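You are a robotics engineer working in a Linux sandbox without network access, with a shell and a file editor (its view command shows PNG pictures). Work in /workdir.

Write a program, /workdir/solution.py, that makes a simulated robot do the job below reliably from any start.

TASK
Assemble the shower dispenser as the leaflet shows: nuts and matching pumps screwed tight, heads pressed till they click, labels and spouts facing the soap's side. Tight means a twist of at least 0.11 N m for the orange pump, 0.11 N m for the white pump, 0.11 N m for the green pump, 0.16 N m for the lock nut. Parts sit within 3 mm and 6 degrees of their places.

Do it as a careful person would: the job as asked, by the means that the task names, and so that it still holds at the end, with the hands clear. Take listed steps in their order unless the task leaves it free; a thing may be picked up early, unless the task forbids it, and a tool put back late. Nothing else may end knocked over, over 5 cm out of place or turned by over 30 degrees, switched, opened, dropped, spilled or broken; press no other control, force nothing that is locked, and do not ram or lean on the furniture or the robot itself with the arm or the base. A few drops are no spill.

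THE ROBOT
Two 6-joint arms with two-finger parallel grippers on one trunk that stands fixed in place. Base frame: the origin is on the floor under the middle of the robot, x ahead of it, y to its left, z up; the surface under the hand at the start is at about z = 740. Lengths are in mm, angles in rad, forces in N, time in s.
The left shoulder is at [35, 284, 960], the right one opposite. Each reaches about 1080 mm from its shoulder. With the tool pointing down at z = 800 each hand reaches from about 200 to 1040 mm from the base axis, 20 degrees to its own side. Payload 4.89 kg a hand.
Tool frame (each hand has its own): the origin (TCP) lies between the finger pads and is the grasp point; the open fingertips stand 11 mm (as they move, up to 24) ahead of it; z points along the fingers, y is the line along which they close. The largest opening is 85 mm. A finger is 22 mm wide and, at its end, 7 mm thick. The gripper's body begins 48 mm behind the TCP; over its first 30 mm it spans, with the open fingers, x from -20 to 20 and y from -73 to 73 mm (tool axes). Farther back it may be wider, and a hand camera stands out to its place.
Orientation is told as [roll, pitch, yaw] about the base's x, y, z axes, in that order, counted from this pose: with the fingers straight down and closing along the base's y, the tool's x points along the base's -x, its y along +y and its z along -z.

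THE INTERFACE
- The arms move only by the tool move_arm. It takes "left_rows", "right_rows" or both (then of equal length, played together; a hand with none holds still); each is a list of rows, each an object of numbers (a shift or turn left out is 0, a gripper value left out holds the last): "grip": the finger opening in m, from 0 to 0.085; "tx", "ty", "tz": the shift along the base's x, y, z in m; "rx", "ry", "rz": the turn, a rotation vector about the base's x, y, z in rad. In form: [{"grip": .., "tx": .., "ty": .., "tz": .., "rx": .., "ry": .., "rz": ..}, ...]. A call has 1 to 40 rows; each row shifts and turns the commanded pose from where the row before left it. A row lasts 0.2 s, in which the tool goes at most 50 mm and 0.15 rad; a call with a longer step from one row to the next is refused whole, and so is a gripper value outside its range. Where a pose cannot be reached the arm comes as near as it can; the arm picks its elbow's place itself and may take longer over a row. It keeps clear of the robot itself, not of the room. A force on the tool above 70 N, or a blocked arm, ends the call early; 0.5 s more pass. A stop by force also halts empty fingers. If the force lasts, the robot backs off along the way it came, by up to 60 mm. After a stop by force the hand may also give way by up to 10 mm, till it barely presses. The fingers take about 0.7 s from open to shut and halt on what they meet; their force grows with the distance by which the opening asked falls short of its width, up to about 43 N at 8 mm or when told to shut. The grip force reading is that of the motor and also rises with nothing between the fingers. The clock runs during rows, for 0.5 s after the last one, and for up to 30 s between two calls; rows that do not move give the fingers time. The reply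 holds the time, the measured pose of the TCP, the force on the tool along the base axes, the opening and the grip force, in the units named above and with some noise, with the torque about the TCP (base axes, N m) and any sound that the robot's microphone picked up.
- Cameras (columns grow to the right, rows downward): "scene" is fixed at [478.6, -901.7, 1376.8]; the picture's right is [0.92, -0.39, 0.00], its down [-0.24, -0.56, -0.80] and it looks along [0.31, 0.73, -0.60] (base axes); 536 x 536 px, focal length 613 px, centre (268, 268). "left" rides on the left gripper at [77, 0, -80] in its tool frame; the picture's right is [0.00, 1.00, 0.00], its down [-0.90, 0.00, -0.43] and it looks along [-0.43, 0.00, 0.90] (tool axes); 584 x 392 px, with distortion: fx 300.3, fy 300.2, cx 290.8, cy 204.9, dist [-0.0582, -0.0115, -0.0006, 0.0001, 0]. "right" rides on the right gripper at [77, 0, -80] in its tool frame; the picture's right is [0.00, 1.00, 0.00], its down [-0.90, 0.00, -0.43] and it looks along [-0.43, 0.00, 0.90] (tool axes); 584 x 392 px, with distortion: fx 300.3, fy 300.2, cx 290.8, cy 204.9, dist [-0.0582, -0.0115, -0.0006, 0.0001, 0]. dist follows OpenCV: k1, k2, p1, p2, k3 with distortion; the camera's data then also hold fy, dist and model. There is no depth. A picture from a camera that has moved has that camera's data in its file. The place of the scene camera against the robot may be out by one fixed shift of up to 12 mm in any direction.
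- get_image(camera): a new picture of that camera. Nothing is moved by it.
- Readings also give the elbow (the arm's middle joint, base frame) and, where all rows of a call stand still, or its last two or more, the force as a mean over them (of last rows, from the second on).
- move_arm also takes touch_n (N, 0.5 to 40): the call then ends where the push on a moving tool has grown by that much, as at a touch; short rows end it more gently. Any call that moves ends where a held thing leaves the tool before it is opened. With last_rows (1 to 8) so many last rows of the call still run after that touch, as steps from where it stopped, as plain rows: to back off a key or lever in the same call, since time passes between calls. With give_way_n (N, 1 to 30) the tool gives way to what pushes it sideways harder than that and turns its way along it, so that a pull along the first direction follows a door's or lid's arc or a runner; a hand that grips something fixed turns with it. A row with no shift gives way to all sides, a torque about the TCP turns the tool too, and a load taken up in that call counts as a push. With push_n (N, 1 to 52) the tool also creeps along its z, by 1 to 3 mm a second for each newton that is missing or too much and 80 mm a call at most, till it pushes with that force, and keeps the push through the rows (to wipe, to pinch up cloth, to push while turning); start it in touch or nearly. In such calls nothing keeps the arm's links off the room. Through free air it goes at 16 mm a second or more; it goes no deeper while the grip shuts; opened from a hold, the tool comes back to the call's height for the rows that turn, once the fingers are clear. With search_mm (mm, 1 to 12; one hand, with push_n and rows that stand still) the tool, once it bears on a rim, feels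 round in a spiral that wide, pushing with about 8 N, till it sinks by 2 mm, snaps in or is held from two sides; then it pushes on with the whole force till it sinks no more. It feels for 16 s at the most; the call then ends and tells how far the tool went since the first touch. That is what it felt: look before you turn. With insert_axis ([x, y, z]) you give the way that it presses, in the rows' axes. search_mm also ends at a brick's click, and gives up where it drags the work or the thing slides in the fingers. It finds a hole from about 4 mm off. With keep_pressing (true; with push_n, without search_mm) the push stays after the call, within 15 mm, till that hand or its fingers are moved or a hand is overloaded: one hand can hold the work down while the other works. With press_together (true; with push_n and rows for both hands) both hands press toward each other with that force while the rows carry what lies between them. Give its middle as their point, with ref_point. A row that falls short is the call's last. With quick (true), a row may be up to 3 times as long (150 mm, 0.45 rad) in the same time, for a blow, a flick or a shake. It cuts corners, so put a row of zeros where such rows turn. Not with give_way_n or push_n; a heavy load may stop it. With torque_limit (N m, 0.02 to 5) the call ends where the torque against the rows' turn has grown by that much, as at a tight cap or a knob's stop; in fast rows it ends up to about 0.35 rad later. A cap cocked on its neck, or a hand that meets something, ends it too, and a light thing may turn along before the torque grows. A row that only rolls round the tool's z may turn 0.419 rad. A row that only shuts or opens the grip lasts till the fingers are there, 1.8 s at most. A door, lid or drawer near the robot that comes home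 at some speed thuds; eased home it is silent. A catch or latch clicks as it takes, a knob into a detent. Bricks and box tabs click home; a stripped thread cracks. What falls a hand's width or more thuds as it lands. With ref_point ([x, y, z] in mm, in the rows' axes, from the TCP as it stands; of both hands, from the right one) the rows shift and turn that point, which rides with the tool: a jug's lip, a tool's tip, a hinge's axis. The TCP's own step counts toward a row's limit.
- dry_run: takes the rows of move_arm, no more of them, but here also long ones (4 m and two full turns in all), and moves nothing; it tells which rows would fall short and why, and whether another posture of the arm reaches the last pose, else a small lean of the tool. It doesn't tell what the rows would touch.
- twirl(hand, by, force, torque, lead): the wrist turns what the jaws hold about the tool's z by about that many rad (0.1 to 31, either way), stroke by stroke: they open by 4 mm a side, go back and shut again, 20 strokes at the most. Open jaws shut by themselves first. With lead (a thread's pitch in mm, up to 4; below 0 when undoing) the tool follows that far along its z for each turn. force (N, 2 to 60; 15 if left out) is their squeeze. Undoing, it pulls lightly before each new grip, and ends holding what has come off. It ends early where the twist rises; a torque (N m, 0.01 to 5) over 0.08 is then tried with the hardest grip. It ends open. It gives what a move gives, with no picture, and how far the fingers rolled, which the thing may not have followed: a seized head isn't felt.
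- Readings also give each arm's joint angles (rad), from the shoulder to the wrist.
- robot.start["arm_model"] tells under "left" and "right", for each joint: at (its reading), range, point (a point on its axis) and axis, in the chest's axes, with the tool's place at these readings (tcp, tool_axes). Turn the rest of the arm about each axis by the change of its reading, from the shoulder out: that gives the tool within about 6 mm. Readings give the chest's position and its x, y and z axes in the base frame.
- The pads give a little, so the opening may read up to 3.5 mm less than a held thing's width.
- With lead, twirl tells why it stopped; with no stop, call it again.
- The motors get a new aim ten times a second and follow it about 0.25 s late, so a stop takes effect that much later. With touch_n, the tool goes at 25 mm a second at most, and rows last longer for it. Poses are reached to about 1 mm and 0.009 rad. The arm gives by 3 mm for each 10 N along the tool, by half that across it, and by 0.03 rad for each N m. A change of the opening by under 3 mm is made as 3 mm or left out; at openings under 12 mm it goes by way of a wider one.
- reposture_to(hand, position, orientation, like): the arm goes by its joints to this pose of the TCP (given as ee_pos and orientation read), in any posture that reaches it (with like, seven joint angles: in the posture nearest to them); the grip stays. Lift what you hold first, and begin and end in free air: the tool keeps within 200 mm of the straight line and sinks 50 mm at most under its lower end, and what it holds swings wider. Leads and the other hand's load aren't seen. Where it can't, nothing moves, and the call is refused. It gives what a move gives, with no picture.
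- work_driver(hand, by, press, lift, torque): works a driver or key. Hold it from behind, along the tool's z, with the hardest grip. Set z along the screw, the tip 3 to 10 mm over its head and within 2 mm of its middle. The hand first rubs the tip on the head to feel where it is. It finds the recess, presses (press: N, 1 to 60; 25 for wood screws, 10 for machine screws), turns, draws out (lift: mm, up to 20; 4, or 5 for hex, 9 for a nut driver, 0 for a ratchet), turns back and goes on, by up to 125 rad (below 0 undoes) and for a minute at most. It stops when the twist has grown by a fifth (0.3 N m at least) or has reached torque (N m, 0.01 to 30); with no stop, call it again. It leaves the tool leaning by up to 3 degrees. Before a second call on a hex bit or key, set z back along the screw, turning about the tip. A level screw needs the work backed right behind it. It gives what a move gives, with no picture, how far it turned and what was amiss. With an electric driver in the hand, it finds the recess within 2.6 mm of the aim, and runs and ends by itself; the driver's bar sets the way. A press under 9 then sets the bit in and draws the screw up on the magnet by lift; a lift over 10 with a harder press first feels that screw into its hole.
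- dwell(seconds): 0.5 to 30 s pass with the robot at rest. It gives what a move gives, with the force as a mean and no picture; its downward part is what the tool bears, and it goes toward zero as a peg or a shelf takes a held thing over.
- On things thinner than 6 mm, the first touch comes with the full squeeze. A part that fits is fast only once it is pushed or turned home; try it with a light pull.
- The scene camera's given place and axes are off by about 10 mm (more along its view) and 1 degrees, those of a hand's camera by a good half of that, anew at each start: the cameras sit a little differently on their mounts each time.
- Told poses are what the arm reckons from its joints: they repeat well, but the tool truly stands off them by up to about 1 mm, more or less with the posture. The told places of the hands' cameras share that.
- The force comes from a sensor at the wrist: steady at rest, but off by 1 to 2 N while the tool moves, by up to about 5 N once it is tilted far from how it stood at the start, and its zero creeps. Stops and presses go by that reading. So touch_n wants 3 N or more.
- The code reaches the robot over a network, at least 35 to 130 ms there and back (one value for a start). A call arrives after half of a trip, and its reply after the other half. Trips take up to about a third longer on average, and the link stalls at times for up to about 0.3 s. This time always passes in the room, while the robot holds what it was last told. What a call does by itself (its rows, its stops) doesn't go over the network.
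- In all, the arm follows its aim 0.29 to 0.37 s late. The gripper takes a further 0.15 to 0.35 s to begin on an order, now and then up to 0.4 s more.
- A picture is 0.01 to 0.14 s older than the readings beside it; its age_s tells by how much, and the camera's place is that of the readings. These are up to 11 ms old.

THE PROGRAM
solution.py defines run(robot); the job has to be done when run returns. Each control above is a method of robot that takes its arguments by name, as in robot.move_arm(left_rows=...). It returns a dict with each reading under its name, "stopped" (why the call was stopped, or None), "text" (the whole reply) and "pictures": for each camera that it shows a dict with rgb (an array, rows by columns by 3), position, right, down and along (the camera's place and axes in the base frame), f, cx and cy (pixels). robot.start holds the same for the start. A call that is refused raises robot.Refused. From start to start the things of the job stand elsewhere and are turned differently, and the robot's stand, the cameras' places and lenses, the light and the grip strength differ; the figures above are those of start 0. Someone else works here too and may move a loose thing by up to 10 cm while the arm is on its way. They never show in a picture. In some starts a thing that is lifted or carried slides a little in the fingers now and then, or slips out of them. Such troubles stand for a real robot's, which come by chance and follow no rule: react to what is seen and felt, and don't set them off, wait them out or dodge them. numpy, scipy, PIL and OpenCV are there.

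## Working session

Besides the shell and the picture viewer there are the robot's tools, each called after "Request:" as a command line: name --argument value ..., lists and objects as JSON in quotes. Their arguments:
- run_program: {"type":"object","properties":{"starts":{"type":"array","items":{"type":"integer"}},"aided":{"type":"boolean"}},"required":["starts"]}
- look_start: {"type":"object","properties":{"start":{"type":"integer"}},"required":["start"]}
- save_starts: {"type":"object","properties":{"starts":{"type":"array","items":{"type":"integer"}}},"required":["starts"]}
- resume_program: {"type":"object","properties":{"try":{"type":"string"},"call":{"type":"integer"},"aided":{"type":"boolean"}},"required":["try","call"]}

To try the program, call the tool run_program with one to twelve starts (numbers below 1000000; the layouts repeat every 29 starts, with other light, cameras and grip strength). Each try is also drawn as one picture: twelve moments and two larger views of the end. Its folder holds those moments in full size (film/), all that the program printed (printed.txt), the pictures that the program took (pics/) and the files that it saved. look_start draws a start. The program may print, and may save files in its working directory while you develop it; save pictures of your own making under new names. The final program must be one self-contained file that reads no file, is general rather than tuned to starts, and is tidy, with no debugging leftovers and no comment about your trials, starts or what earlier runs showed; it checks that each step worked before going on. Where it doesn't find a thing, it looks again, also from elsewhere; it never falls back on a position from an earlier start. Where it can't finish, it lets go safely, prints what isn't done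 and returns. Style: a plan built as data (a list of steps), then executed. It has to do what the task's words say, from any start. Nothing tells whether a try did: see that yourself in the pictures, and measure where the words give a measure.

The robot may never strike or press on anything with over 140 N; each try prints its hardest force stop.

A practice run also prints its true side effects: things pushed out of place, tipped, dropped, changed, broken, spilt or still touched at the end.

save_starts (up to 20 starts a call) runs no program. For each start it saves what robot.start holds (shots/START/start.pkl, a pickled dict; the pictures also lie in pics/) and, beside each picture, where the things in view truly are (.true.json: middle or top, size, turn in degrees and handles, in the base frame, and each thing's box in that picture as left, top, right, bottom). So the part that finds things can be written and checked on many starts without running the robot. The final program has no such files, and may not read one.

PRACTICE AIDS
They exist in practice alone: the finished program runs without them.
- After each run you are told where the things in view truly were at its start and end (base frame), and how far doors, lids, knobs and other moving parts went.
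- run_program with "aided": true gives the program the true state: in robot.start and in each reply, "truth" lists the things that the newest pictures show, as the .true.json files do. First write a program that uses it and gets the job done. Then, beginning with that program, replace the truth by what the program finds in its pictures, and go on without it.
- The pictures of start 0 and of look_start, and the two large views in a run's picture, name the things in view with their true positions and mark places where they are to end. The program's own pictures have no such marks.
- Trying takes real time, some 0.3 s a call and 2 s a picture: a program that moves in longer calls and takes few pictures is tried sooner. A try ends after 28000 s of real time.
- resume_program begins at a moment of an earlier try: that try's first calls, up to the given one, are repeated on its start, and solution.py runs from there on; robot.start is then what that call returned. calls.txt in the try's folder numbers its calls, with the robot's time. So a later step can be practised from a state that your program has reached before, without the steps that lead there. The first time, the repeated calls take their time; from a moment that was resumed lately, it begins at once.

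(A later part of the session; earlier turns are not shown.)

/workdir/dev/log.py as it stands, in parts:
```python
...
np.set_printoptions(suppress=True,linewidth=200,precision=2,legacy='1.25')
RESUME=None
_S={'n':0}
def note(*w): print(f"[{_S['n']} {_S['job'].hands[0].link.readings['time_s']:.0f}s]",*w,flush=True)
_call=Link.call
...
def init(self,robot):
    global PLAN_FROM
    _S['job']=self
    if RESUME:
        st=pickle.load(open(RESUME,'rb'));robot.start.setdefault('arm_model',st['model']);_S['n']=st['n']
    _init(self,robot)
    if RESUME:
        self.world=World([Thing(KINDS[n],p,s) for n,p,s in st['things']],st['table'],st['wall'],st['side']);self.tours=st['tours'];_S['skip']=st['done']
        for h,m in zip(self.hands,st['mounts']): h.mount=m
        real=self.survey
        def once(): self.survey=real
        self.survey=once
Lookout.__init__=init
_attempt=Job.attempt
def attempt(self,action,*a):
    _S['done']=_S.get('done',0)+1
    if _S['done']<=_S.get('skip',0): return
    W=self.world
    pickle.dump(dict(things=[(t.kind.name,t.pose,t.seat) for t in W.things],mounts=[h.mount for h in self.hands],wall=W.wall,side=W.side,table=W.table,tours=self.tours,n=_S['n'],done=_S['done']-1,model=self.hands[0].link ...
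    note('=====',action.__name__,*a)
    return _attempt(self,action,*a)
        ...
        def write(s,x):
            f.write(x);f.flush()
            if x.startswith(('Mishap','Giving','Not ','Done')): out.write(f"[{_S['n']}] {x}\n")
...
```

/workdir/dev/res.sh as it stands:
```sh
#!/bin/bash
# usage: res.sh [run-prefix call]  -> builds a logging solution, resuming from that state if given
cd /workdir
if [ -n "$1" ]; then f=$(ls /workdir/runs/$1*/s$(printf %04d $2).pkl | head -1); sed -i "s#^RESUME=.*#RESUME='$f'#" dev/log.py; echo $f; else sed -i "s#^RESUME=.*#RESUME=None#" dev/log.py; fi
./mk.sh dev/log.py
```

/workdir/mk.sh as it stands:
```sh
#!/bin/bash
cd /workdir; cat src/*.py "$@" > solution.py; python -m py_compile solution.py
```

```bash
cd /workdir; ls runs | grep 036; for r in 234 233 227; do echo == $r; grep -n -E "Mishap|Giving|found|=====" runs/036_start$r*/log.txt | grep -A6 -B2 -E "slipped" | cut -c1-170 | head -40; done
```

```text
036_start227
036_start228
036_start229
036_start230
036_start231
036_start232
036_start233
036_start234
036_start235
036_start236
036_start237
036_start238
== 234
103:[147 347s] ===== draw draw the white bottle at x = 0 mm of the rack
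105:[147 347s] ===== screw screw the nut at x = -126 mm of the rack
118:Mishap: the nut slipped out of the fingers
146:[228 520s] found nut (array([ 611.5, -120. ,  751.4]), -166)
165:[252 759s] ===== screw screw the nut at x = 126 mm of the rack
176:Mishap: the fingers missed the nut
195:[327 928s] found nut (array([795.4,  61.6, 851.3]), -111)
196:Mishap: there is no room for the hand
208:Mishap: there is no room for the hand
== 233
53:[50 96s] ===== make_room
54:[50 96s] ===== lay lay the orange bottle at x = -72 mm of the rack
60:Mishap: the orange bottle slipped out of the fingers
77:[110 239s] found orange bottle (array([ 878.3, -417.2,  763.2]), 173)
96:[150 346s] ===== lay lay the white bottle at x = 0 mm of the rack
108:[171 397s] ===== lay lay the green bottle at x = 72 mm of the rack
119:[190 440s] ===== lay lay the bar at x = 0 mm of the rack
134:[212 496s] ===== draw draw the white bottle at x = 0 mm of the rack
136:[212 496s] ===== screw screw the nut at x = -126 mm of the rack
--
255:[388 1448s] ===== press press the head at x = 0 mm of the rack
276:[421 1517s] ===== press press the head at x = 72 mm of the rack
282:Mishap: the head slipped out of the fingers
294:[482 1643s] found head (array([794.5, -45.4, 883.6]), -92)
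295:Mishap: there is no room for the hand
301:Mishap: there is no room for the hand
307:Mishap: there is no room for the hand
313:Mishap: there is no room for the hand
319:Mishap: there is no room for the hand
== 227
93:[129 308s] ===== draw draw the white bottle at x = 0 mm of the rack
95:[129 308s] ===== screw screw the nut at x = -126 mm of the rack
101:Mishap: the nut slipped out of the fingers
120:[189 420s] found nut (array([ 734.7, -197.3,  740. ]), 3)
145:[229 671s] ===== screw screw the nut at x = 126 mm of the rack
174:Mishap: the nut is not screwed tight
193:[334 1049s] ===== screw screw the orange pump at x = -72 mm of the rack
221:[385 1258s] ===== screw screw the white pump at x = 0 mm of the rack
242:[418 1418s] ===== screw screw the green pump at x = 72 mm of the rack
--
261:[490 1573s] found green pump (array([678.3, 181.3, 754.9]), 30)
280:[523 1729s] ===== press press the head at x = -72 mm of the rack
286:Mishap: the head slipped out of the fingers
300:[586 1861s] found head (array([763. ,  55. , 734.9]), 0)
320:[617 1941s] ===== press press the head at x = 0 mm of the rack
332:Mishap: the head slipped out of the fingers
345:[695 2102s] found head (array([795. , 104.2, 882.8]), -92)
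346:Mishap: there is no room for the hand
353:Mishap: there is no room for the hand
360:Mishap: there is no room for the hand
367:Mishap: there is no room for the hand
381:[895 2509s] found head (array([795.1, 104.3, 883. ]), -91)
```

```bash
cd /workdir; sed -n 276,284p runs/036_start233/log.txt | cut -c1-250; sed -n 280,288p runs/036_start227/log.txt | cut -c1-250;  sed -n 320,334p runs/036_start227/log.txt | cut -c1-250; sed -n 105,120p runs/036_start234/log.txt | cut -c1-250; ls runs/036_start234 | grep '^s0'; sed -n 428,436p runs/036_start233/calls.txt | cut -c1-200
```

```text
[421 1517s] ===== press press the head at x = 72 mm of the rack
[421 1517s] take head left tilts 0.79 0.79 width 23.8 to [669. -16. 740.]
[426 1534s] measure head 2 [0.3  0.68 0.  ] [ 0.    0.   -0.01] 1.0
[428 1538s] feel None [ 0.23 -0.26  0.09] [0.1 0.4 1. ]
[429 1540s] gripped head 23.6 [0.  0.4 1.6] [-0.19 -0.24  0.39]
[432 1545s] move_arm {} -> [884.3, -1.6, 989.6] [-0.002, 0.784, 1.471] 13.9 {'heard': 'thud', 'stopped': 'stopped in row 15 (left hand): the held thing left the tool; the commanded pose is now the measured one'}
Mishap: the head slipped out of the fingers
[482 1643s] verify rack [1.  0.4 0. ] 0.82
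[482 1643s] verify dish [ 0. -0.  0.] 0.76
[523 1729s] ===== press press the head at x = -72 mm of the rack
[523 1729s] take head left tilts 0.0 0.0 width 23.8 to [795. 105. 884.]
[528 1749s] measure head 2 [-0.44 -0.26  0.  ] [ 0.    0.   -0.03] 0.91
[530 1753s] feel None [-0.    0.18  0.36] [-1.3  1.3  0.1]
[531 1755s] gripped head 23.7 [-0.9  1.5  0.2] [ 0.17  0.13 -0.46]
[534 1760s] move_arm {} -> [673.2, -68.0, 920.3] [-0.002, -0.004, -1.309] 14.1 {'heard': 'thud', 'stopped': 'stopped in row 12 (left hand): the held thing left the tool; the commanded pose is now the measured one'}
Mishap: the head slipped out of the fingers
[586 1861s] verify rack [-0.6  0.4  0. ] 0.85
[586 1861s] verify dish [-0.2 -0.   0. ] 0.75
[617 1941s] ===== press press the head at x = 0 mm of the rack
[617 1941s] take head left tilts 0.26 0.26 width 23.8 to [652. -83. 740.]
[621 1951s] measure head 2 [ 0.   -0.03  0.  ] [ 0.    0.   -0.02] 0.97
[623 1954s] feel None [-0.13  0.41 -0.09] [-1.3  1.3 -0.3]
[624 1957s] gripped head 23.7 [-1.3  1.3 -0.5] [ 0.15 -0.47  0.34]
[629 1970s]   seen head [-0.45 -0.15 -0.66] [0.   0.01 0.03] 0.82 apart 0.83 
[631 1974s] feel stopped in row 8 (left hand): the force on the tool changed  [0.48 0.24 3.  ] [-0.7  1.   0.6]
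[633 1978s] take head right tilts 0.0 0.0 width 23.8 to [792.  33. 884.]
[638 1996s] measure head 2 [0.74 0.46 0.  ] [0.   0.   0.01] 0.96
[640 2000s] feel None [ 0.18 -0.58 -0.04] [ 1.8 -1.5  0.3]
[641 2002s] gripped head 23.7 [ 1.5 -1.5  0.6] [ 0.35 -0.54 -0.16]
[644 2006s] move_arm {} -> [677.6, -70.5, 896.0] [0.0, 0.004, 0.974] 14.1 {'stopped': 'stopped in row 10 (right hand): the held thing left the tool; the commanded pose is now the measured one'}
Mishap: the head slipped out of the fingers
[695 2102s] verify rack [0.3 0.2 0. ] 0.87
[695 2102s] verify dish [0.1 0.1 0. ] 0.81
[147 347s] ===== screw screw the nut at x = -126 mm of the rack
[147 347s] take nut left tilts 0.0 0.0 width 23.5 to [796.  60. 851.]
[153 371s] measure nut 2 [-0.06 -0.08  0.  ] [0.   0.   0.01] 1.0
[155 375s] feel None [ 0.36 -0.3   0.54] [-0.3  1.1  0.8]
[156 378s] gripped nut 22.4 [-0.3  1.1  1.1] [-0.5   0.24 -0.64]
[160 384s]   seen nut [0.99 0.04 1.46] [0.   0.04 0.  ] 0.91 apart 1.11 SLID
[162 390s]   seen nut [1.07 0.17 1.36] [0.   0.01 0.  ] 1.0 apart 1.32 SLID
[164 394s] feel stopped in row 9 (left hand): the force on the tool changed  [ 0.33 -0.34  5.9 ] [-0.1  0.6  1.5]
[166 397s] take nut left tilts 0.0 0.0 width 23.5 to [796.  60. 851.]
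[170 404s] measure nut 2 [ 0.69 -1.01  0.  ] [ 0.    0.   -0.03] 1.0
[172 408s] feel None [ 0.27 -0.09  0.34] [-0.2  0.7  1.5]
[173 410s] gripped nut 22.0 [-0.2  0.5  1.1] [-0.21  0.2  -0.24]
[176 415s] move_arm {} -> [721.2, -154.2, 896.8] [0.0, 0.002, -0.918] 13.2 {'heard': 'thud', 'stopped': 'stopped in row 12 (left hand): the held thing left the tool; the commanded pose is now the measured one'}
Mishap: the nut slipped out of the fingers
[228 520s] verify rack [-0.1  0.5  0. ] 0.79
[228 520s] verify dish [0. 0. 0.] 0.69
s0053.pkl
s0091.pkl
s0109.pkl
s0127.pkl
s0147.pkl
s0252.pkl
428 1538.4 s move_arm
429 1539.9 s move_arm
430 1540.0 s get_image
431 1541.5 s move_arm
432 1545.4 s move_arm
433 1552.3 s move_arm
434 1557.0 s move_arm
435 1557.1 s get_image
436 1560.0 s move_arm
```

```bash
cd /workdir; python - <<'E'
s=open('dev/log.py').read()
s=s.replace("RESUME=None\n","RESUME=None\nRESURVEY=0\n",1).replace("        self.survey=once\n","        if not RESURVEY: self.survey=once\n        else: _S['n']=RESURVEY\n")
open('dev/log.py','w').write(s)
s=open('dev/res.sh').read()
s=s.replace("./mk.sh dev/log.py",'sed -i "s#^RESURVEY=.*#RESURVEY=${3:-0}#" dev/log.py\n./mk.sh dev/log.py')
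open('dev/res.sh','w').write(s)
E
dev/res.sh 036_start233 421 432; grep -n "^RESU" solution.py
```

```text
/workdir/runs/036_start233/s0421.pkl
2086:RESUME='/workdir/runs/036_start233/s0421.pkl'
2087:RESURVEY=432
```

Request:
resume_program --try "036_start233" --call 432

```text
start 233: the program ran to its end; ended at 2190 s after 284 calls; force stops 0; side effects: none; picture: runs/037_start233/film.png
truly, at the start (base frame, mm): shower rack middle [763.0, -115.0, 803.0], turned -90.0 degrees; shampoo bottle middle [862.0, -357.0, 803.0], turned 35.0 degrees; conditioner bottle middle [919.0, -225.0, 803.0], turned -27.0 degrees; body wash bottle middle [761.0, -556.0, 803.0], turned 69.0 degrees; lock bar middle [645.0, 75.0, 754.0], turned -93.0 degrees; teal soap dish middle [805.0, 234.0, 748.0], turned -142.0 degrees; pink soap middle [904.0, -115.0, 751.0], turned 70.0 degrees; orange pump middle [750.0, -426.0, 754.0], turned 178.0 degrees; pump head middle [724.0, 138.0, 750.0], turned 21.0 degrees; white pump middle [672.0, -143.0, 754.0], turned 23.0 degrees; pump head middle [887.0, -5.0, 750.0], turned 147.0 degrees; green pump middle [882.0, -529.0, 754.0], turned 38.0 degrees; pump head middle [900.0, 160.0, 750.0], turned -63.0 degrees; lock nut middle [835.0, 103.0, 747.0], turned -55.0 degrees; lock nut middle [628.0, -103.0, 747.0], turned 31.0 degrees; bar rest middle [645.0, 75.0, 746.0], turned -93.0 degrees
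truly, at the end (base frame, mm): shower rack middle [759.0, -116.0, 803.0], turned -91.0 degrees; shampoo bottle middle [792.0, -45.0, 809.0], turned -90.0 degrees; conditioner bottle middle [792.0, -116.0, 809.0], turned -91.0 degrees; body wash bottle middle [791.0, -188.0, 809.0], turned -90.0 degrees; lock bar middle [791.0, -117.0, 849.0], turned -91.0 degrees; teal soap dish middle [725.0, -116.0, 754.0], turned -92.0 degrees; pink soap middle [726.0, -116.0, 761.0], turned 90.0 degrees; orange pump middle [792.0, -45.0, 844.0], turned 92.0 degrees; pump head middle [783.0, -116.0, 894.0], turned -92.0 degrees; white pump middle [792.0, -116.0, 844.0], turned -67.0 degrees; pump head middle [782.0, -188.0, 894.0], turned -90.0 degrees; green pump middle [791.0, -188.0, 844.0], turned -165.0 degrees; pump head middle [783.0, -45.0, 894.0], turned -92.0 degrees; lock nut middle [792.0, 10.0, 858.0], turned -102.0 degrees; lock nut middle [789.0, -242.0, 858.0], turned 46.0 degrees
[641] Mishap: the soap slipped out of the fingers
calls 716, real 814s, cpu 43s
```

```bash
cd /workdir; cut -c1-220 runs/037_start233/log.txt | head -90
```

```text
[482 1643s] verify rack [0.8 0.4 0. ] 0.83
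[482 1643s] verify dish [-0.1  0.1  0. ] 0.81
[482 1643s] verify soap [1.  0.3 0. ] 0.85
[482 1643s] verify holder [ 0.7 -0.4  0. ] 0.76
[482 1643s] verify head [-0.4 -0.4  0. ] 0.25
[482 1643s]   guess head [928. 221. 762.] 0.49 0.91
[482 1643s] found head (array([927.7, 221. , 762.1]), 154)
[482 1643s] ===== press press the head at x = 72 mm of the rack
[482 1643s] take head left tilts 0.54 1.04 width 16.5 to [709. -16. 920.]
[486 1662s] measure head 2 [ 0.31 -0.06 -0.04] [-0.01  0.02 -0.01] 0.97
[488 1666s] feel None [-0.1  -0.1  -0.02] [ 0.  -1.1  0. ]
[489 1667s] gripped head 16.3 [-0.2 -1.3  0.1] [ 0.15 -0.09  0.05]
[493 1676s]   seen head [ 0.24 -0.11 -0.2 ] [ 0.    0.01 -0.01] 0.9 apart 0.14 
[496 1687s] feel None [-0.19 -0.15 -0.03] [-0.7 -1.3  0.6]
[497 1689s] gripped head 23.6 [-1.2 -1.6  0.5] [-0.09 -0.43 -0.37]
[505 1708s]   seen head [-0.44  0.39 -0.36] [ 0.   -0.01  0.03] 0.8 apart 0.46 
[507 1712s] feel stopped in row 8 (right hand): the force on the tool changed [-0.35 -0.1   2.79] [ 0.3 -1.8  0.2]
[509 1715s] take head right tilts 0.0 0.0 width 23.8 to [ 791. -189.  884.]
[513 1723s] measure head 2 [-0.51 -0.24  0.  ] [ 0.    0.   -0.04] 0.93
[515 1727s] feel None [ 0.38 -0.67  0.56] [ 0.3 -0.9 -0.1]
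[516 1728s] gripped head 23.6 [ 0.3 -1.1 -0.5] [-0.3  -0.38 -0.56]
[520 1735s]   seen head [ 0.25 -0.02  0.03] [-0. -0. -0.] 0.89 apart 0.19 
[522 1738s]   seen head [ 0.23 -0.11 -0.27] [-0.    0.01 -0.01] 0.84 apart 0.11 
[522 1738s] measure rack 2 [-0.06 -0.08  0.  ] [ 0.    0.   -0.01] 0.85
[522 1738s] mate [ 0.07 -0.    0.  ] 0.82
[524 1743s] feel stopped in row 9 (right hand): the force on the tool changed [-0.11 -0.09  8.9 ] [ 0.1  0.1 -1. ]
[524 1743s] lowered [0.05 0.04 5.9 ]
[525 1744s] push 15 [ 791.8 -188.9  920.5] 1.0 [-2.8 -1.  14.6] None
[526 1746s] push 25 [ 792.1 -188.7  919. ] 2.5 [-5.  -1.3 23.2] None
[527 1747s] move_arm {'push_n': 35} -> [792.9, -188.5, 913.7] [-0.009, -0.018, 0.462] 23.6 {'heard': 'snap'}
[527 1747s] push 35 [ 792.9 -188.5  913.7] 7.8 [-3.4 -0.9 30.3] snap
[532 1757s] feel stopped in row 9 (right hand): the force on the tool changed [-0.3 -0.3  8.9] [-0.2 -0.1  0.7]
[533 1758s] push 15 [ 789.7 -189.7  928.5] 2.1 [-6.9 -1.2 14.1] None
[534 1760s] push 25 [ 789.6 -189.6  928.1] 2.5 [-9.1 -1.4 25.3] None
[535 1762s] push 35 [ 789.6 -189.5  928. ] 2.6 [-10.9  -2.2  34.7] None
[540 1769s] measure rack 2 [-0.49 -0.24  0.  ] [ 0.  0. -0.] 0.84
[540 1769s] inspect head 2 [-0.34  1.23  0.  ] [0. 0. 0.] 0.91 tipped 0.015
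[540 1769s] ===== lay lay the dish at x = 0 mm of the rack
[540 1769s] take dish left tilts 0.28 0.28 width 74.2 to [ 726. -116.  746.]
[545 1786s] measure dish 2 [0.34 0.17 0.  ] [ 0.  0. -0.] 0.73
[547 1790s] feel None [-0.21 -0.3  -0.07] [-0.4 -0.3  0.3]
[548 1791s] gripped dish 75.1 [-0.4 -0.1  1.3] [-0.14 -0.43 -0.3 ]
[552 1800s]   seen dish [ 0.45 -0.17  0.15] [-0.   -0.01  0.  ] 0.76 apart 0.53 
[554 1806s]   seen dish [2.93 0.05 0.39] [-0.    0.06  0.  ] 0.89 apart 2.16 
[554 1806s] measure rack 2 [0.95 0.34 0.  ] [0.   0.   0.01] 0.82
[556 1811s] feel stopped in row 10 (left hand): the force on the tool changed [ 0.51 -0.31  6.8 ] [-0.4 -1.   0.9]
[556 1811s] lowered [ 0.56 -0.4   3.8 ]
[557 1828s] search [[-1.9, 0.1, -2.5]]  [-11.9   4.1  10.9]
[558 1829s] feel stopped in row 2 (left hand): the force on the tool changed  [0.2 0.  4. ] [-6.7  0.8  1.7]
[558 1829s] lowered [-1.64  0.    1.  ]
[563 1836s] measure rack 2 [-1.51  0.39  0.  ] [0.   0.   0.01] 0.88
[563 1836s] inspect dish 2 [-0.   -0.36  0.  ] [ 0.    0.   -0.03] 0.83 tipped 0.003
[563 1836s] ===== lay lay the soap at x = 0 mm of the rack
[563 1836s] take soap right tilts 0.14 0.14 width 60.8 to [669. -16. 740.]
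[568 1856s] measure soap 2 [-0.76 -0.45  0.  ] [ 0.  0. -0.] 0.73
[570 1860s] feel None [ 0.07  0.45 -0.58] [-0.1  0.2 -0.9]
[571 1861s] gripped soap 61.9 [ 0.2  0.1 -0.3] [-0.25 -0.5   0.24]
[575 1871s]   seen soap [-0.38  0.14  1.51] [-0.   -0.01  0.  ] 0.94 apart 0.64 
[577 1875s] feel stopped in row 8 (right hand): the force on the tool changed [1.07 0.15 5.6 ] [-0.7 -0.3  0.5]
[579 1878s] take soap left tilts 0.28 0.28 width 60.8 to [ 726. -116.  750.]
[584 1900s] measure soap 2 [0.24 0.26 0.  ] [ 0.  0. -0.] 0.72
[586 1904s] feel None [-0.28  0.04 -0.23] [-0.3 -0.2  0.7]
[587 1905s] gripped soap 61.9 [-0.4 -0.6  1.4] [ 0.14 -0.28 -0.01]
[591 1913s]   seen soap [-0.33 -0.03 -1.  ] [-0.    0.09  0.  ] 0.96 apart 1.4 SLID
[593 1920s]   seen soap [ 0.1   0.07 -1.26] [-0.    0.11  0.  ] 1.0 apart 1.47 SLID
[595 1924s] feel stopped in row 8 (left hand): the force on the tool changed  [-0.26 -0.1   6.21] [-0.6  0.   1.1]
[597 1928s] take soap left tilts 0.28 0.28 width 60.8 to [ 726. -116.  750.]
[601 1938s] measure soap 2 [0.   2.01 0.  ] [0. 0. 0.] 0.69
[603 1942s] feel None [-0.08 -0.07  0.37] [-0.3  0.   0.4]
[604 1944s] gripped soap 61.9 [0.2 0.  0.9] [0.03 0.02 0.02]
[608 1952s]   seen soap [1.14 0.02 1.59] [-0.    0.11  0.  ] 0.94 apart 1.64 SLID
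[610 1960s]   seen soap [1.62 0.   1.76] [-0.    0.13  0.  ] 0.98 apart 2.06 SLID
[612 1964s] feel stopped in row 8 (left hand): the force on the tool changed  [ 0.09 -0.36  8.3 ] [-0.4 -0.1  1.1]
[614 1968s] take soap left tilts 0.28 0.28 width 60.8 to [ 726. -116.  750.]
[618 1978s] measure soap 2 [0.21 1.8  0.  ] [0.   0.   0.01] 0.71
[620 1982s] feel None [ 0.24 -0.37  0.17] [-0.2  0.2  0.2]
[621 1983s] gripped soap 61.9 [-0.7  0.3  0.7] [-0.36  0.23 -0.28]
[625 1992s]   seen soap [-0.69 -0.01 -0.83] [-0.    0.08  0.  ] 0.96 apart 1.47 SLID
[627 1998s]   seen soap [-0.37  0.14 -1.03] [-0.   0.1  0. ] 0.96 apart 1.51 SLID
[629 2002s] feel stopped in row 8 (left hand): the force on the tool changed  [ 0.25 -0.7   5.81] [-0.2  0.   1.3]
[631 2006s] take soap left tilts 0.28 0.28 width 60.8 to [ 726. -116.  750.]
[635 2016s] measure soap 2 [-0.05  2.34  0.  ] [ 0.  0. -0.] 0.57
[637 2020s] feel None [ 0.18 -0.02 -0.23] [-0.6  0.   0.3]
[638 2021s] gripped soap 61.9 [0.1 0.2 0.7] [ 0.16  0.08 -0.12]
[641 2025s] move_arm {} -> [668.6, -4.4, 862.6] [0.002, -0.283, -1.573] 50.9 {'stopped': 'stopped in row 6 (left hand): the held thing left the tool; the commanded pose is now the measured one'}
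Mishap: the soap slipped out of the fingers
[693 2124s] verify rack [-0.6 -0.   0. ] 0.79
[693 2124s] verify holder [-0.1  0.1  0. ] 0.75
[693 2124s]   guess soap [670. -14. 740.] 0.73 0.8
[693 2124s]   guess soap [668. -12. 740.] 0.58 0.53
```

View /workdir/runs/037_start233/film.png

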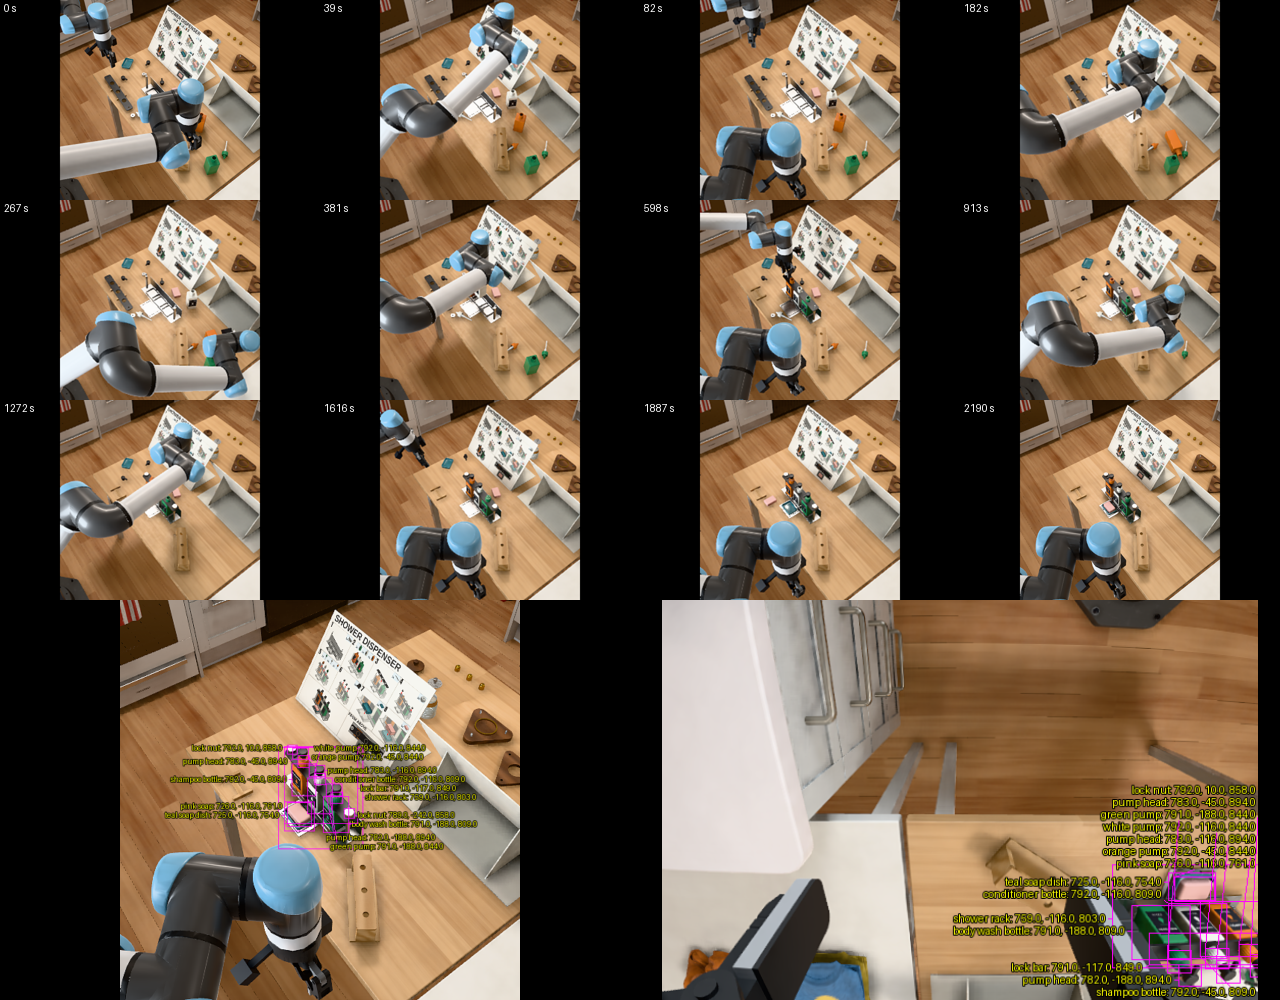

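```bash
cd /workdir; for r in runs/035* runs/036* runs/037*; do echo "== $r"; grep -E "take soap|seen soap|inspect soap|Mishap: the soap" $r/log.txt | cut -c1-130 | sed -e 's/^\[[0-9]* [0-9]*s\] *//' ; done 2>/dev/null | head -150
```

```text
== runs/035_start215
take soap left tilts 0.28 0.28 width 60.8 to [ 735. -101.  750.]
Mishap: the soap slipped out of the fingers
take soap left tilts 0.93 0.7 width 60.8 to [ 736. -101.  750.]
seen soap [-0.05  0.04 -1.2 ] [-0.  0.  0.] 0.95 apart 0.66 
seen soap [-0.25  0.01 -0.69] [ 0. -0.  0.] 0.96 apart 0.54 
inspect soap 2 [ 0.56 -0.1  -0.  ] [ 0.    0.   -0.01] 0.93 tipped 0.002
== runs/036_start227
== runs/036_start228
take soap right tilts 0.14 0.14 width 60.8 to [753. 107. 740.]
Mishap: the soap is not where it was
take soap right tilts 0.14 0.14 width 60.8 to [753. 107. 740.]
seen soap [ 0.32  0.13 -0.33] [-0.    0.02 -0.  ] 0.93 apart 0.11 
take soap left tilts 0.28 0.28 width 60.8 to [740. -98. 750.]
seen soap [ 0.15  0.02 -1.2 ] [ 0. -0. -0.] 0.94 apart 0.55 
seen soap [ 0.18  0.07 -0.9 ] [ 0.   -0.01 -0.  ] 1.0 apart 0.37 
inspect soap 2 [-0.08 -1.04 -0.  ] [ 0.    0.   -0.02] 1.0 tipped 0.001
== runs/036_start229
take soap left tilts 0.26 0.26 width 39.2 to [681. 103. 740.]
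seen soap [-0.33 -0.3  -0.73] [ 0.    0.04 -0.  ] 0.97 apart 0.75 
take soap right tilts 0.28 0.28 width 60.8 to [743.  -3. 750.]
seen soap [ 0.37 -0.08  0.06] [ 0. -0. -0.] 1.0 apart 0.31 
seen soap [ 0.12 -0.23 -0.  ] [ 0. -0.  0.] 0.96 apart 0.13 
inspect soap 2 [ 0.81  0.67 -0.  ] [ 0.  0. -0.] 1.0 tipped 0.001
== runs/036_start230
take soap left tilts 0.28 0.28 width 60.8 to [729. -15. 750.]
seen soap [ 0.7  -0.12 -0.57] [-0.    0.01  0.  ] 0.95 apart 0.21 
seen soap [ 0.54 -0.13 -0.66] [ 0. -0.  0.] 0.95 apart 0.17 
inspect soap 2 [ 0.71 -0.34 -0.  ] [0.   0.   0.01] 1.0 tipped 0.001
== runs/036_start231
take soap right tilts 0.28 0.28 width 60.8 to [730. -66. 750.]
seen soap [ 0.66  0.07 -0.18] [ 0.    0.01 -0.  ] 0.96 apart 0.38 
seen soap [ 0.59  0.08 -0.83] [-0.  0.  0.] 0.98 apart 0.16 
inspect soap 2 [-0.19  0.67 -0.  ] [0.   0.   0.01] 1.0 tipped 0.001
== runs/036_start232
take soap right tilts 0.28 0.28 width 60.8 to [ 747. -111.  750.]
seen soap [ 0.91 -0.09 -0.48] [ 0.    0.01 -0.  ] 0.94 apart 0.41 
seen soap [ 0.8  -0.09 -0.56] [ 0.  0. -0.] 0.98 apart 0.32 
inspect soap 2 [ 1.64 -0.46 -0.  ] [ 0.    0.   -0.02] 1.0 tipped 0.001
== runs/036_start233
== runs/036_start234
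== runs/036_start235
take soap left tilts 0.42 0.42 width 60.8 to [728.  34. 750.]
seen soap [-0.19  0.    0.55] [ 0.   -0.02 -0.  ] 0.94 apart 0.32 
seen soap [ 0.28  0.   -0.42] [ 0.   -0.02  0.  ] 1.0 apart 0.28 
inspect soap 2 [ 0.66 -0.65 -0.  ] [ 0.  0. -0.] 0.98 tipped 0.001
== runs/036_start236
take soap left tilts 0.28 0.28 width 60.8 to [ 730. -114.  750.]
seen soap [ 0.02 -0.09 -1.22] [-0. -0.  0.] 0.95 apart 0.69 
seen soap [-0.19 -0.11 -0.8 ] [ 0.   -0.01  0.  ] 0.94 apart 0.59 
inspect soap 2 [ 0.41  0.86 -0.  ] [0.   0.   0.01] 1.0 tipped 0.001
== runs/036_start237
take soap left tilts 0.28 0.28 width 60.8 to [729. -15. 750.]
seen soap [ 0.28 -0.13 -0.01] [ 0.   -0.01 -0.  ] 0.92 apart 0.24 
seen soap [ 0.97  0.   -0.8 ] [ 0.  0. -0.] 0.99 apart 0.3 
inspect soap 2 [-0.62  0.84 -0.  ] [ 0.    0.   -0.01] 1.0 tipped 0.0
== runs/036_start238
take soap left tilts 0.14 0.14 width 60.8 to [656. -54. 740.]
seen soap [ 0.63 -0.05 -0.25] [ 0.    0.03 -0.  ] 0.91 apart 0.14 
take soap left tilts 0.28 0.28 width 60.8 to [735.  49. 750.]
seen soap [0.32 0.02 0.05] [-0.   -0.01  0.  ] 0.95 apart 0.29 
seen soap [ 0.28  0.15 -0.14] [-0.  0.  0.] 0.99 apart 0.14 
inspect soap 2 [ 0.04  1.18 -0.  ] [0. 0. 0.] 1.0 tipped 0.0
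== runs/037_start233
take soap right tilts 0.14 0.14 width 60.8 to [669. -16. 740.]
seen soap [-0.38  0.14  1.51] [-0.   -0.01  0.  ] 0.94 apart 0.64 
take soap left tilts 0.28 0.28 width 60.8 to [ 726. -116.  750.]
seen soap [-0.33 -0.03 -1.  ] [-0.    0.09  0.  ] 0.96 apart 1.4 SLID
seen soap [ 0.1   0.07 -1.26] [-0.    0.11  0.  ] 1.0 apart 1.47 SLID
take soap left tilts 0.28 0.28 width 60.8 to [ 726. -116.  750.]
seen soap [1.14 0.02 1.59] [-0.    0.11  0.  ] 0.94 apart 1.64 SLID
seen soap [1.62 0.   1.76] [-0.    0.13  0.  ] 0.98 apart 2.06 SLID
take soap left tilts 0.28 0.28 width 60.8 to [ 726. -116.  750.]
seen soap [-0.69 -0.01 -0.83] [-0.    0.08  0.  ] 0.96 apart 1.47 SLID
seen soap [-0.37  0.14 -1.03] [-0.   0.1  0. ] 0.96 apart 1.51 SLID
take soap left tilts 0.28 0.28 width 60.8 to [ 726. -116.  750.]
Mishap: the soap slipped out of the fingers
take soap left tilts 0.28 0.28 width 60.8 to [ 725. -116.  750.]
seen soap [ 0.31  0.   -0.84] [ 0.   -0.01 -0.  ] 0.97 apart 0.32 
seen soap [ 0.31 -0.1  -0.61] [ 0.   -0.01 -0.  ] 1.0 apart 0.23 
inspect soap 2 [-0.26  0.57 -0.  ] [0. 0. 0.] 1.0 tipped 0.0
```

```bash
cd /workdir; python - <<'E'
s=open('dev/log.py').read()
s=s.replace("RESURVEY=","STEPS=99\nRESURVEY=",1).replace("    if _S['done']<=_S.get('skip',0): return\n","    if not 0<_S['done']-_S.get('skip',0)<=STEPS: return\n")
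open('dev/log.py','w').write(s)
s=open('dev/res.sh').read()
s=s.replace("./mk.sh dev/log.py",'sed -i "s#^STEPS=.*#STEPS=${4:-99}#" dev/log.py\n./mk.sh dev/log.py')
open('dev/res.sh','w').write(s)
E
dev/res.sh 036_start234 147 176 2; grep -n "^RESU\|^STEPS" solution.py
```

```text
/workdir/runs/036_start234/s0147.pkl
2086:RESUME='/workdir/runs/036_start234/s0147.pkl'
2087:STEPS=2
2088:RESURVEY=176
```

Request:
resume_program --try "036_start234" --call 176

```text
start 234: the program ran to its end; ended at 1035 s after 126 calls; force stops 0; side effects: none; picture: runs/038_start234/film.png
truly, at the start (base frame, mm): shower rack middle [763.0, -65.0, 803.0], turned -90.0 degrees; shampoo bottle middle [903.0, -489.0, 803.0], turned 83.0 degrees; conditioner bottle middle [709.0, -489.0, 803.0], turned 142.0 degrees; body wash bottle middle [880.0, -396.0, 803.0], turned -101.0 degrees; lock bar middle [642.0, 121.0, 754.0], turned -92.0 degrees; teal soap dish middle [846.0, 221.0, 748.0], turned -173.0 degrees; pink soap middle [905.0, -26.0, 751.0], turned -133.0 degrees; orange pump middle [815.0, -341.0, 754.0], turned -44.0 degrees; pump head middle [900.0, 51.0, 750.0], turned -6.0 degrees; white pump middle [932.0, -223.0, 754.0], turned 55.0 degrees; pump head middle [828.0, 148.0, 750.0], turned 127.0 degrees; green pump middle [853.0, -137.0, 754.0], turned 177.0 degrees; pump head middle [719.0, 213.0, 750.0], turned 6.0 degrees; lock nut middle [662.0, -203.0, 747.0], turned -168.0 degrees; lock nut middle [886.0, -164.0, 747.0], turned 2.0 degrees; bar rest middle [642.0, 121.0, 746.0], turned -92.0 degrees
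truly, at the end (base frame, mm): shower rack middle [763.0, -65.0, 803.0], turned -90.0 degrees; shampoo bottle middle [794.0, 6.0, 809.0], turned -90.0 degrees; conditioner bottle middle [794.0, -66.0, 809.0], turned -90.0 degrees; body wash bottle middle [795.0, -137.0, 809.0], turned -90.0 degrees; lock bar middle [795.0, -65.0, 849.0], turned -90.0 degrees; teal soap dish middle [846.0, 221.0, 748.0], turned -173.0 degrees; pink soap middle [905.0, -26.0, 751.0], turned -133.0 degrees; orange pump middle [815.0, -341.0, 754.0], turned -44.0 degrees; pump head middle [900.0, 51.0, 750.0], turned -6.0 degrees; white pump middle [932.0, -223.0, 754.0], turned 55.0 degrees; pump head middle [828.0, 148.0, 750.0], turned 127.0 degrees; green pump middle [853.0, -137.0, 754.0], turned 177.0 degrees; pump head middle [719.0, 213.0, 750.0], turned 6.0 degrees; lock nut middle [794.0, -191.0, 858.0], turned -33.0 degrees; lock nut middle [795.0, 61.0, 858.0], turned -167.0 degrees
calls 302, real 752s, cpu 17s
```

```bash
cd /workdir; cut -c1-200 runs/038_start234/log.txt | grep -v verify | head -70
```

```text
[226 516s]   guess nut [ 615. -118.  740.] 0.78 0.67
[226 516s]   guess nut [ 615. -118.  754.] 0.72 0.96
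[226 516s] found nut (array([ 614.6, -118.3,  753.9]), 180)
[226 516s] ===== screw screw the nut at x = -126 mm of the rack
[226 516s] take nut right tilts 0.0 0.0 width 23.5 to [795.  61. 851.]
[231 538s] measure nut 2 [-0.2  -0.14  0.  ] [0. 0. 0.] 1.0
[233 542s] feel None [ 0.54  0.26 -0.16] [0.4 0.9 0.3]
[234 545s] gripped nut 22.0 [0.5 0.9 0.2] [ 0.42 -0.43  0.26]
[238 554s]   seen nut [-0.05 -0.08 -0.08] [-0.  0.  0.] 0.89 apart 0.09 
[240 556s]   seen nut [-0.27 -0.05 -0.4 ] [-0. -0.  0.] 0.96 apart 0.39 
[240 556s] measure rack 2 [-0.21 -0.54  0.  ] [0. 0. 0.] 0.89
[240 556s] mate [-0.14  0.    0.  ] 0.8
[242 561s] feel stopped in row 11 (right hand): the force on the tool change [-0.06  0.01  9.  ] [0.4 0.7 0.7]
[242 561s] lowered [0.04 0.19 6.  ]
[243 629s] twirl {'hand': 'right', 'by': 31.0, 'force': 15, 'torque': 0.22, 'lead': 1.0} -> [795.5, 60.5, 881.6] [-0.004, 0.0, -2.267] 34.4 {'fingers rolled': 18.151, 'strokes': 7}
[243 629s] twirled 3.94
[244 692s] twirl {'hand': 'right', 'by': 26.760042619953886, 'force': 15, 'torque': 0.22, 'lead': 1.0} -> [795.4, 60.5, 880.4] [-0.012, -0.007, -2.26] 34.4 {'fingers rolled': 15.708, 'strokes': 6}
[244 692s] twirled 2.74
[245 728s] twirl {'hand': 'right', 'by': 19.220220251338095, 'force': 15, 'torque': 0.22, 'lead': 1.0} -> [794.7, 60.1, 880.4] [0.003, 0.01, 0.651] 34.4 {'fingers rolled': 4.119, 'strokes': 4, 'stoppe
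[245 728s] twirled 2.74
[250 736s] measure rack 2 [0.37 0.24 0.  ] [0. 0. 0.] 0.87
[250 736s] inspect nut 2 [-0.05  0.32  0.  ] [0. 0. 0.] 0.99 tipped 0.001
[250 736s] ===== screw screw the nut at x = 126 mm of the rack
[250 736s] take nut right tilts 0.47 1.04 width 23.5 to [723.  30. 920.]
[254 747s] measure nut 2 [0.06 0.04 1.25] [-0.04  0.04 -0.  ] 1.0
[256 751s] feel None [ 0.41 -0.54  0.08] [ 0.4  1.9 -0.4]
[257 753s] gripped nut 22.0 [ 0.1  1.6 -0.5] [-0.01 -0.23 -0.21]
[261 764s]   seen nut [-0.99 -0.02  0.89] [ 0.   -0.03  0.  ] 0.88 apart 0.39 
[264 775s] feel None [ 0.35  0.26 -0.12] [ 1.4 -0.6 -0.8]
[265 776s] gripped nut 23.7 [ 1.  -0.7 -0.9] [-0.06 -0.19 -0.1 ]
[273 798s]   seen nut [-0.24 -0.   -0.09] [ 0. -0. -0.] 0.94 apart 0.23 
[275 802s] feel None [0.35 0.2  1.54] [-0.8  2.6  3.9]
[277 806s] take nut right tilts 0.0 0.0 width 23.5 to [ 796. -191.  851.]
[282 824s] measure nut 2 [ 0.76 -0.16  0.  ] [0.   0.   0.05] 0.96
[284 828s] feel None [0.19 0.2  0.04] [0.9 1.6 0.2]
[285 830s] gripped nut 23.7 [0.6 1.4 0.3] [-0.12  0.25  0.06]
[289 837s]   seen nut [ 0.58 -0.01  0.06] [0.   0.01 0.  ] 0.95 apart 0.34 
[291 840s]   seen nut [ 0.52 -0.12 -0.07] [-0.    0.01 -0.  ] 0.91 apart 0.25 
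[291 840s] measure rack 2 [-0.07  0.16  0.  ] [ 0.  0. -0.] 0.92
[291 840s] mate [-0.19 -0.23  0.  ] 0.96
[293 845s] feel stopped in row 11 (right hand): the force on the tool change [-0.73  0.14  8.9 ] [ 0.7  1.2 -1.8]
[293 845s] lowered [-0.52  0.12  5.9 ]
[294 908s] twirl {'hand': 'right', 'by': 31.0, 'force': 15, 'torque': 0.22, 'lead': 1.0} -> [794.4, -191.4, 881.1] [0.007, -0.005, -2.459] 34.4 {'fingers rolled': 15.202, 'strokes': 7}
[294 908s] twirled 3.44
[295 972s] twirl {'hand': 'right', 'by': 23.618449966364093, 'force': 15, 'torque': 0.22, 'lead': 1.0} -> [794.6, -191.0, 878.6] [0.009, -0.007, -2.451] 34.4 {'fingers rolled': 15.708, 'strokes': 6}
[295 972s] twirled 0.94
[296 1021s] twirl {'hand': 'right', 'by': 7.910486698415125, 'force': 15, 'torque': 0.22, 'lead': 1.0} -> [794.3, -191.7, 878.3] [-0.005, 0.005, 0.604] 34.4 {'fingers rolled': 7.051, 'strokes': 5, 'st
[296 1021s] twirled 0.64
[301 1028s] measure rack 2 [-0.3   0.03  0.  ] [ 0.  0. -0.] 0.86
[301 1028s] inspect nut 2 [0.22 0.05 0.  ] [0. 0. 0.] 0.92 tipped 0.001
```

```bash
cd /workdir; cat dev/both.sh dev/all.sh; cat dev/x18.py dev/fall.py dev/tfind.py dev/mkdrop.sh dev/drop.py
```

```text
#!/bin/bash
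export OMP_NUM_THREADS=1 OPENBLAS_NUM_THREADS=1; cd /workdir
python $1 030_start31{5,6} 029_start30{0,1,2,3,4,5,6,7} > /tmp/a.txt 2>&1 &  python $1 030_start32{1,3} 029_start308 029_start31{0,1} 027_start1{75,83,89,96} > /tmp/b.txt 2>&1; wait; cat /tmp/a.txt /tmp/b.txt
#!/bin/bash
# usage: all.sh script ; runs it on all survey folders, two at a time
export OMP_NUM_THREADS=1 OPENBLAS_NUM_THREADS=1; cd /workdir
L=($(ls runs | grep -E '^0(19|20|21)_' | sort -t t -k3 -n))
python $1 ${L[@]:0:15} > /tmp/a.txt 2>&1 & python $1 ${L[@]:15} > /tmp/b.txt 2>&1; wait; cat /tmp/a.txt /tmp/b.txt
exec(open('/workdir/dev/fall.py').read().replace("__name__=='__main__'","False"))
def note(*w):
    if os.environ.get('V') or w[0] in('found','  tumble'): print('   ',*w)
for name in sys.argv[1:]:
    t0=time.time();J,V,t=case(name);c=np.array(CASES[name][1],float);W=J.world
    t.last=shift(*c[:2]+(50,-40),850);J.tour=lambda:list(V);J.look_at=lambda *a:[]
    J.survey()
    print(name[-3:],t.kind.name,f'{time.time()-t0:.0f}s',*(('err',(t.middle-c).round(),'axis',t.pose[:3,2]) if t.pose is not None else ['LOST']),flush=True)
    pickle.dump(dict(things=[(t.kind.name,t.pose,t.seat) for t in W.things],table=W.table,wall=W.wall,side=W.side,model=Rb(int(name[-3:])%29).start['arm_model']),open(R(name)+'/s9999.pkl','wb'))
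exec(open('/workdir/dev/offline.py').read())
CASES={'029_start300':('orange bottle',(953,-73,766)),'029_start301':('green bottle',(951,-523,764)),'029_start302':('green bottle',(903,-369,764)),
'029_start303':('orange bottle',(784,-289,803)),'029_start304':('white bottle',(711,-133,779)),'029_start305':('orange bottle',(795,-92,809)),
'029_start306':('bar',(920,22,742)),'029_start307':('white bottle',(752,68,786)),'029_start308':('green bottle',(794,-138,809)),
'029_start310':('green bottle',(915,-306,803)),'029_start311':('green bottle',(795,-37,809)),
'030_start315':('white bottle',(810,-112,786)),'030_start316':('white bottle',(807,-24,784)),'030_start323':('white bottle',(795,-137,786)),'030_start321':('bar',(795,-66,849)),
'027_start175':('white bottle',(794,-114,809)),'027_start183':('bar',(749,39,755)),'027_start189':('orange bottle',(731,-169,809)),'027_start196':('bar',(752,129,764))}
def case(name):
    """job with the world as known after the drop, and the tour's views"""
    run=R(name);log=open(run+'/log.txt').read().splitlines()
    import re
    k=next((i for i,l in enumerate(log) if 'DROP' in l and name[:3]=='030'),None) or next(i for i,l in enumerate(log) if 'left the tool' in l)
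    n0=int(next(re.match(r'\[(\d+)',l)[1] for l in log[k::-1] if l.startswith('[')))
    ns=sorted(int(f[-8:-4]) for f in glob.glob(run+'/v*.pkl'))
    last=lv(run,max(n for n in ns if n<=n0))
    V=[v for v in (lv(run,n) for n in [n for n in ns if n>n0][:30]) if v.opening>80][:24]
    sn=max(s for s in (int(f[-8:-4]) for f in glob.glob(run+'/s*.pkl')) if s<=n0)
    J=state(name,sn);W=J.world;kind=CASES[name][0]
    known=list(V[0].d["things"])
    for t in W.things:
        m=[i for i,(k,p) in enumerate(known) if k==t.kind.name and (k!=kind)]
        if t.kind.name==kind: t.pose=t.seat=None
        else: t.pose=known.pop(m[0])[1]
    for h in HANDS:
        own=[v for v in V if v.d['hand']==h];w=table_colour(own)
        for v in own: v.wood=w
    return J,V,W.named(kind)[0]
if __name__=='__main__':
    ims=[]
    for name in sys.argv[1:]:
        J,V,t=case(name);c=np.array(CASES[name][1],float);print(name,len(V))
        for v in sorted([v for v in V if in_sight(v,c[None],[])[0]],key=lambda v:np.linalg.norm(v.eye-c))[:3]:
            p=v.project(c);im=cv2.getRectSubPix(v.rgb,(300,220),tuple(map(float,p)))[::-1,::-1,::-1]
            ims.append(cv2.resize(im,None,fx=1.05,fy=1.05))
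    sheet(ims)
exec(open('/workdir/dev/offline.py').read())
for r in sys.argv[1:]:
    t0=time.time();V,T=survey_data(R(r));W=World();log=[]
    if os.environ.get('V'): note=print
    for h in HANDS:
        vs=[v for v in V if v.hand==h];w=table_colour(vs)
        for v in vs: v.wood=w
    F=Finder(V,W);out=[];weak=[]
    miss=F.find([Thing(KINDS[n]) for n in ['rack','bar']]);W.wall,W.side=F.bounds()
    miss+=F.find([Thing(KINDS[n]) for n in ['orange bottle','green bottle','white bottle','dish','soap','holder','head','head','head','orange pump','green pump','nut','nut','white pump']])
    out+=[t.kind.name+' MISSING' for t in miss]
    for t in W.things:
        k=t.kind;n=k.name
        if 'bottle' in n:
            e=label_evidence(t,V,W.bodies(t))
            if np.sort(np.nan_to_num(e,nan=0.5))[-1]<1 or np.sort(np.nan_to_num(e,nan=0))[-2]>0.5: out.append(n[0]+str(e))
            t.pose=t.pose@turn(z=np.pi/2*np.argmax(np.nan_to_num(e,nan=0.8)))
        c=[x for q in T for f in (0,1) for x in [from_truth(q,f)] if x and x.kind is k]
        sh=k.fit(t.pose,F.nearest(t.middle,t),1,W.bodies(t))[1]
        if sh<k.clear: weak.append(f'{n} {sh:.2f}')
        if 'pump' in n:
            q=[q for q in T if q['name']==n][0];d=np.linalg.norm(t.middle-q['centre'])
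            if d>3.5: out.append(f'{n} off {d:.1f}')
            continue
        g=min(c,key=lambda x:distance(x.pose,t.pose));a=np.linalg.norm(rotation_between(g.pose,t.pose));a=abs(wrap(a*k.turns))/k.turns
        if distance(g.pose,t.pose)>3 or (a>0.08 and n!='nut'): out.append(f'{n} off {distance(g.pose,t.pose):.1f} {a:.2f}')
        if 'bottle' in n and a>1: t.pose=g.pose
    print(r[4:],f'{time.time()-t0:.0f}s',out,weak,flush=True)
    pickle.dump(dict(things=[(t.kind.name,t.pose,None) for t in W.things],wall=W.wall,table=[t.pose[:2,3] for t in W.things]),open(R(r)+'/world.pkl','wb'))
#!/bin/bash
# usage: mkdrop.sh "lifts" stop_after_tour
cd /workdir; echo "DROP_LIFTS=[$1];STOP_AFTER_TOUR=$2;DROP_AT=(${3:-6,50})" > /tmp/dropcfg.py
./mk.sh dev/log.py /tmp/dropcfg.py dev/drop.py

# practice only: lets a carried thing fall at a random moment
_D={'rows':0,'done':bool(RESUME),'rng':np.random.default_rng()}
_D['lift']=int(_D['rng'].choice(DROP_LIFTS));_D['at']=int(_D['rng'].integers(*DROP_AT));_D['loads']=[]
_rows=Hand.rows
def rows(self,rows,**o):
    if self.load and not _D['done'] and 'tx' in rows[0]:
        if self.load not in _D['loads']: _D['loads'].append(self.load)
        if len(_D['loads'])>=_D['lift']:
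            k=_D['at']-_D['rows'];_D['rows']+=len(rows)
            if k<len(rows):
                _D['done']=True;k=max(k,0);rows=rows[:k+3];rows[k]={**rows[k],'grip':(self.load.grasp.width+6)/1000}
                _rows(self,rows,**o);self.aim=self.pose;note('DROP',self.load.thing.kind.name,self.pose[:3,3],_D['lift'],_D['at'])
                print('Done: dropped',self.load.thing.kind.name,self.pose[:3,3].round())
                _rows(self,[{'tz':0.0}]*3);self.load.thing.last,self.load=self.pose@self.load.hold,None
                raise Failed('the held thing left the tool')
    return _rows(self,rows,**o)
Hand.rows=rows
_call2=Link.call
def call(self,control,**a):
    r=_call2(self,control,**a)
    if control=='get_image' and r.get('truth'): pickle.dump(r['truth'],open(f"t{_S['n']:04d}.pkl",'wb'))
    return r
Link.call=call
class Stop(Exception): pass
if STOP_AFTER_TOUR:
    _tour=Lookout.tour
    def tour(self):
        if _D['done']:
            W=self.world
            pickle.dump(dict(things=[(t.kind.name,t.pose,t.seat) for t in W.things],mounts=[h.mount for h in self.hands],wall=W.wall,side=W.side,table=W.table,tours=self.tours,n=_S['n'],done=_S['done']-1,model=self.hands[0].link.readings['arm_model']),open(f"s{_S['n']:04d}.pkl",'wb'))
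        v=_tour(self)
        if _D['done']: raise Stop
        return v
    Lookout.tour=tour
_run2=run
def run(robot):
    try: _run2(robot)
    except Stop: pass
_att2=Job.attempt
def attempt(self,*a):
    r=_att2(self,*a)
    if _D['done']: self.leave();print('Done: step finished');raise Stop
    return r
Job.attempt=attempt
```

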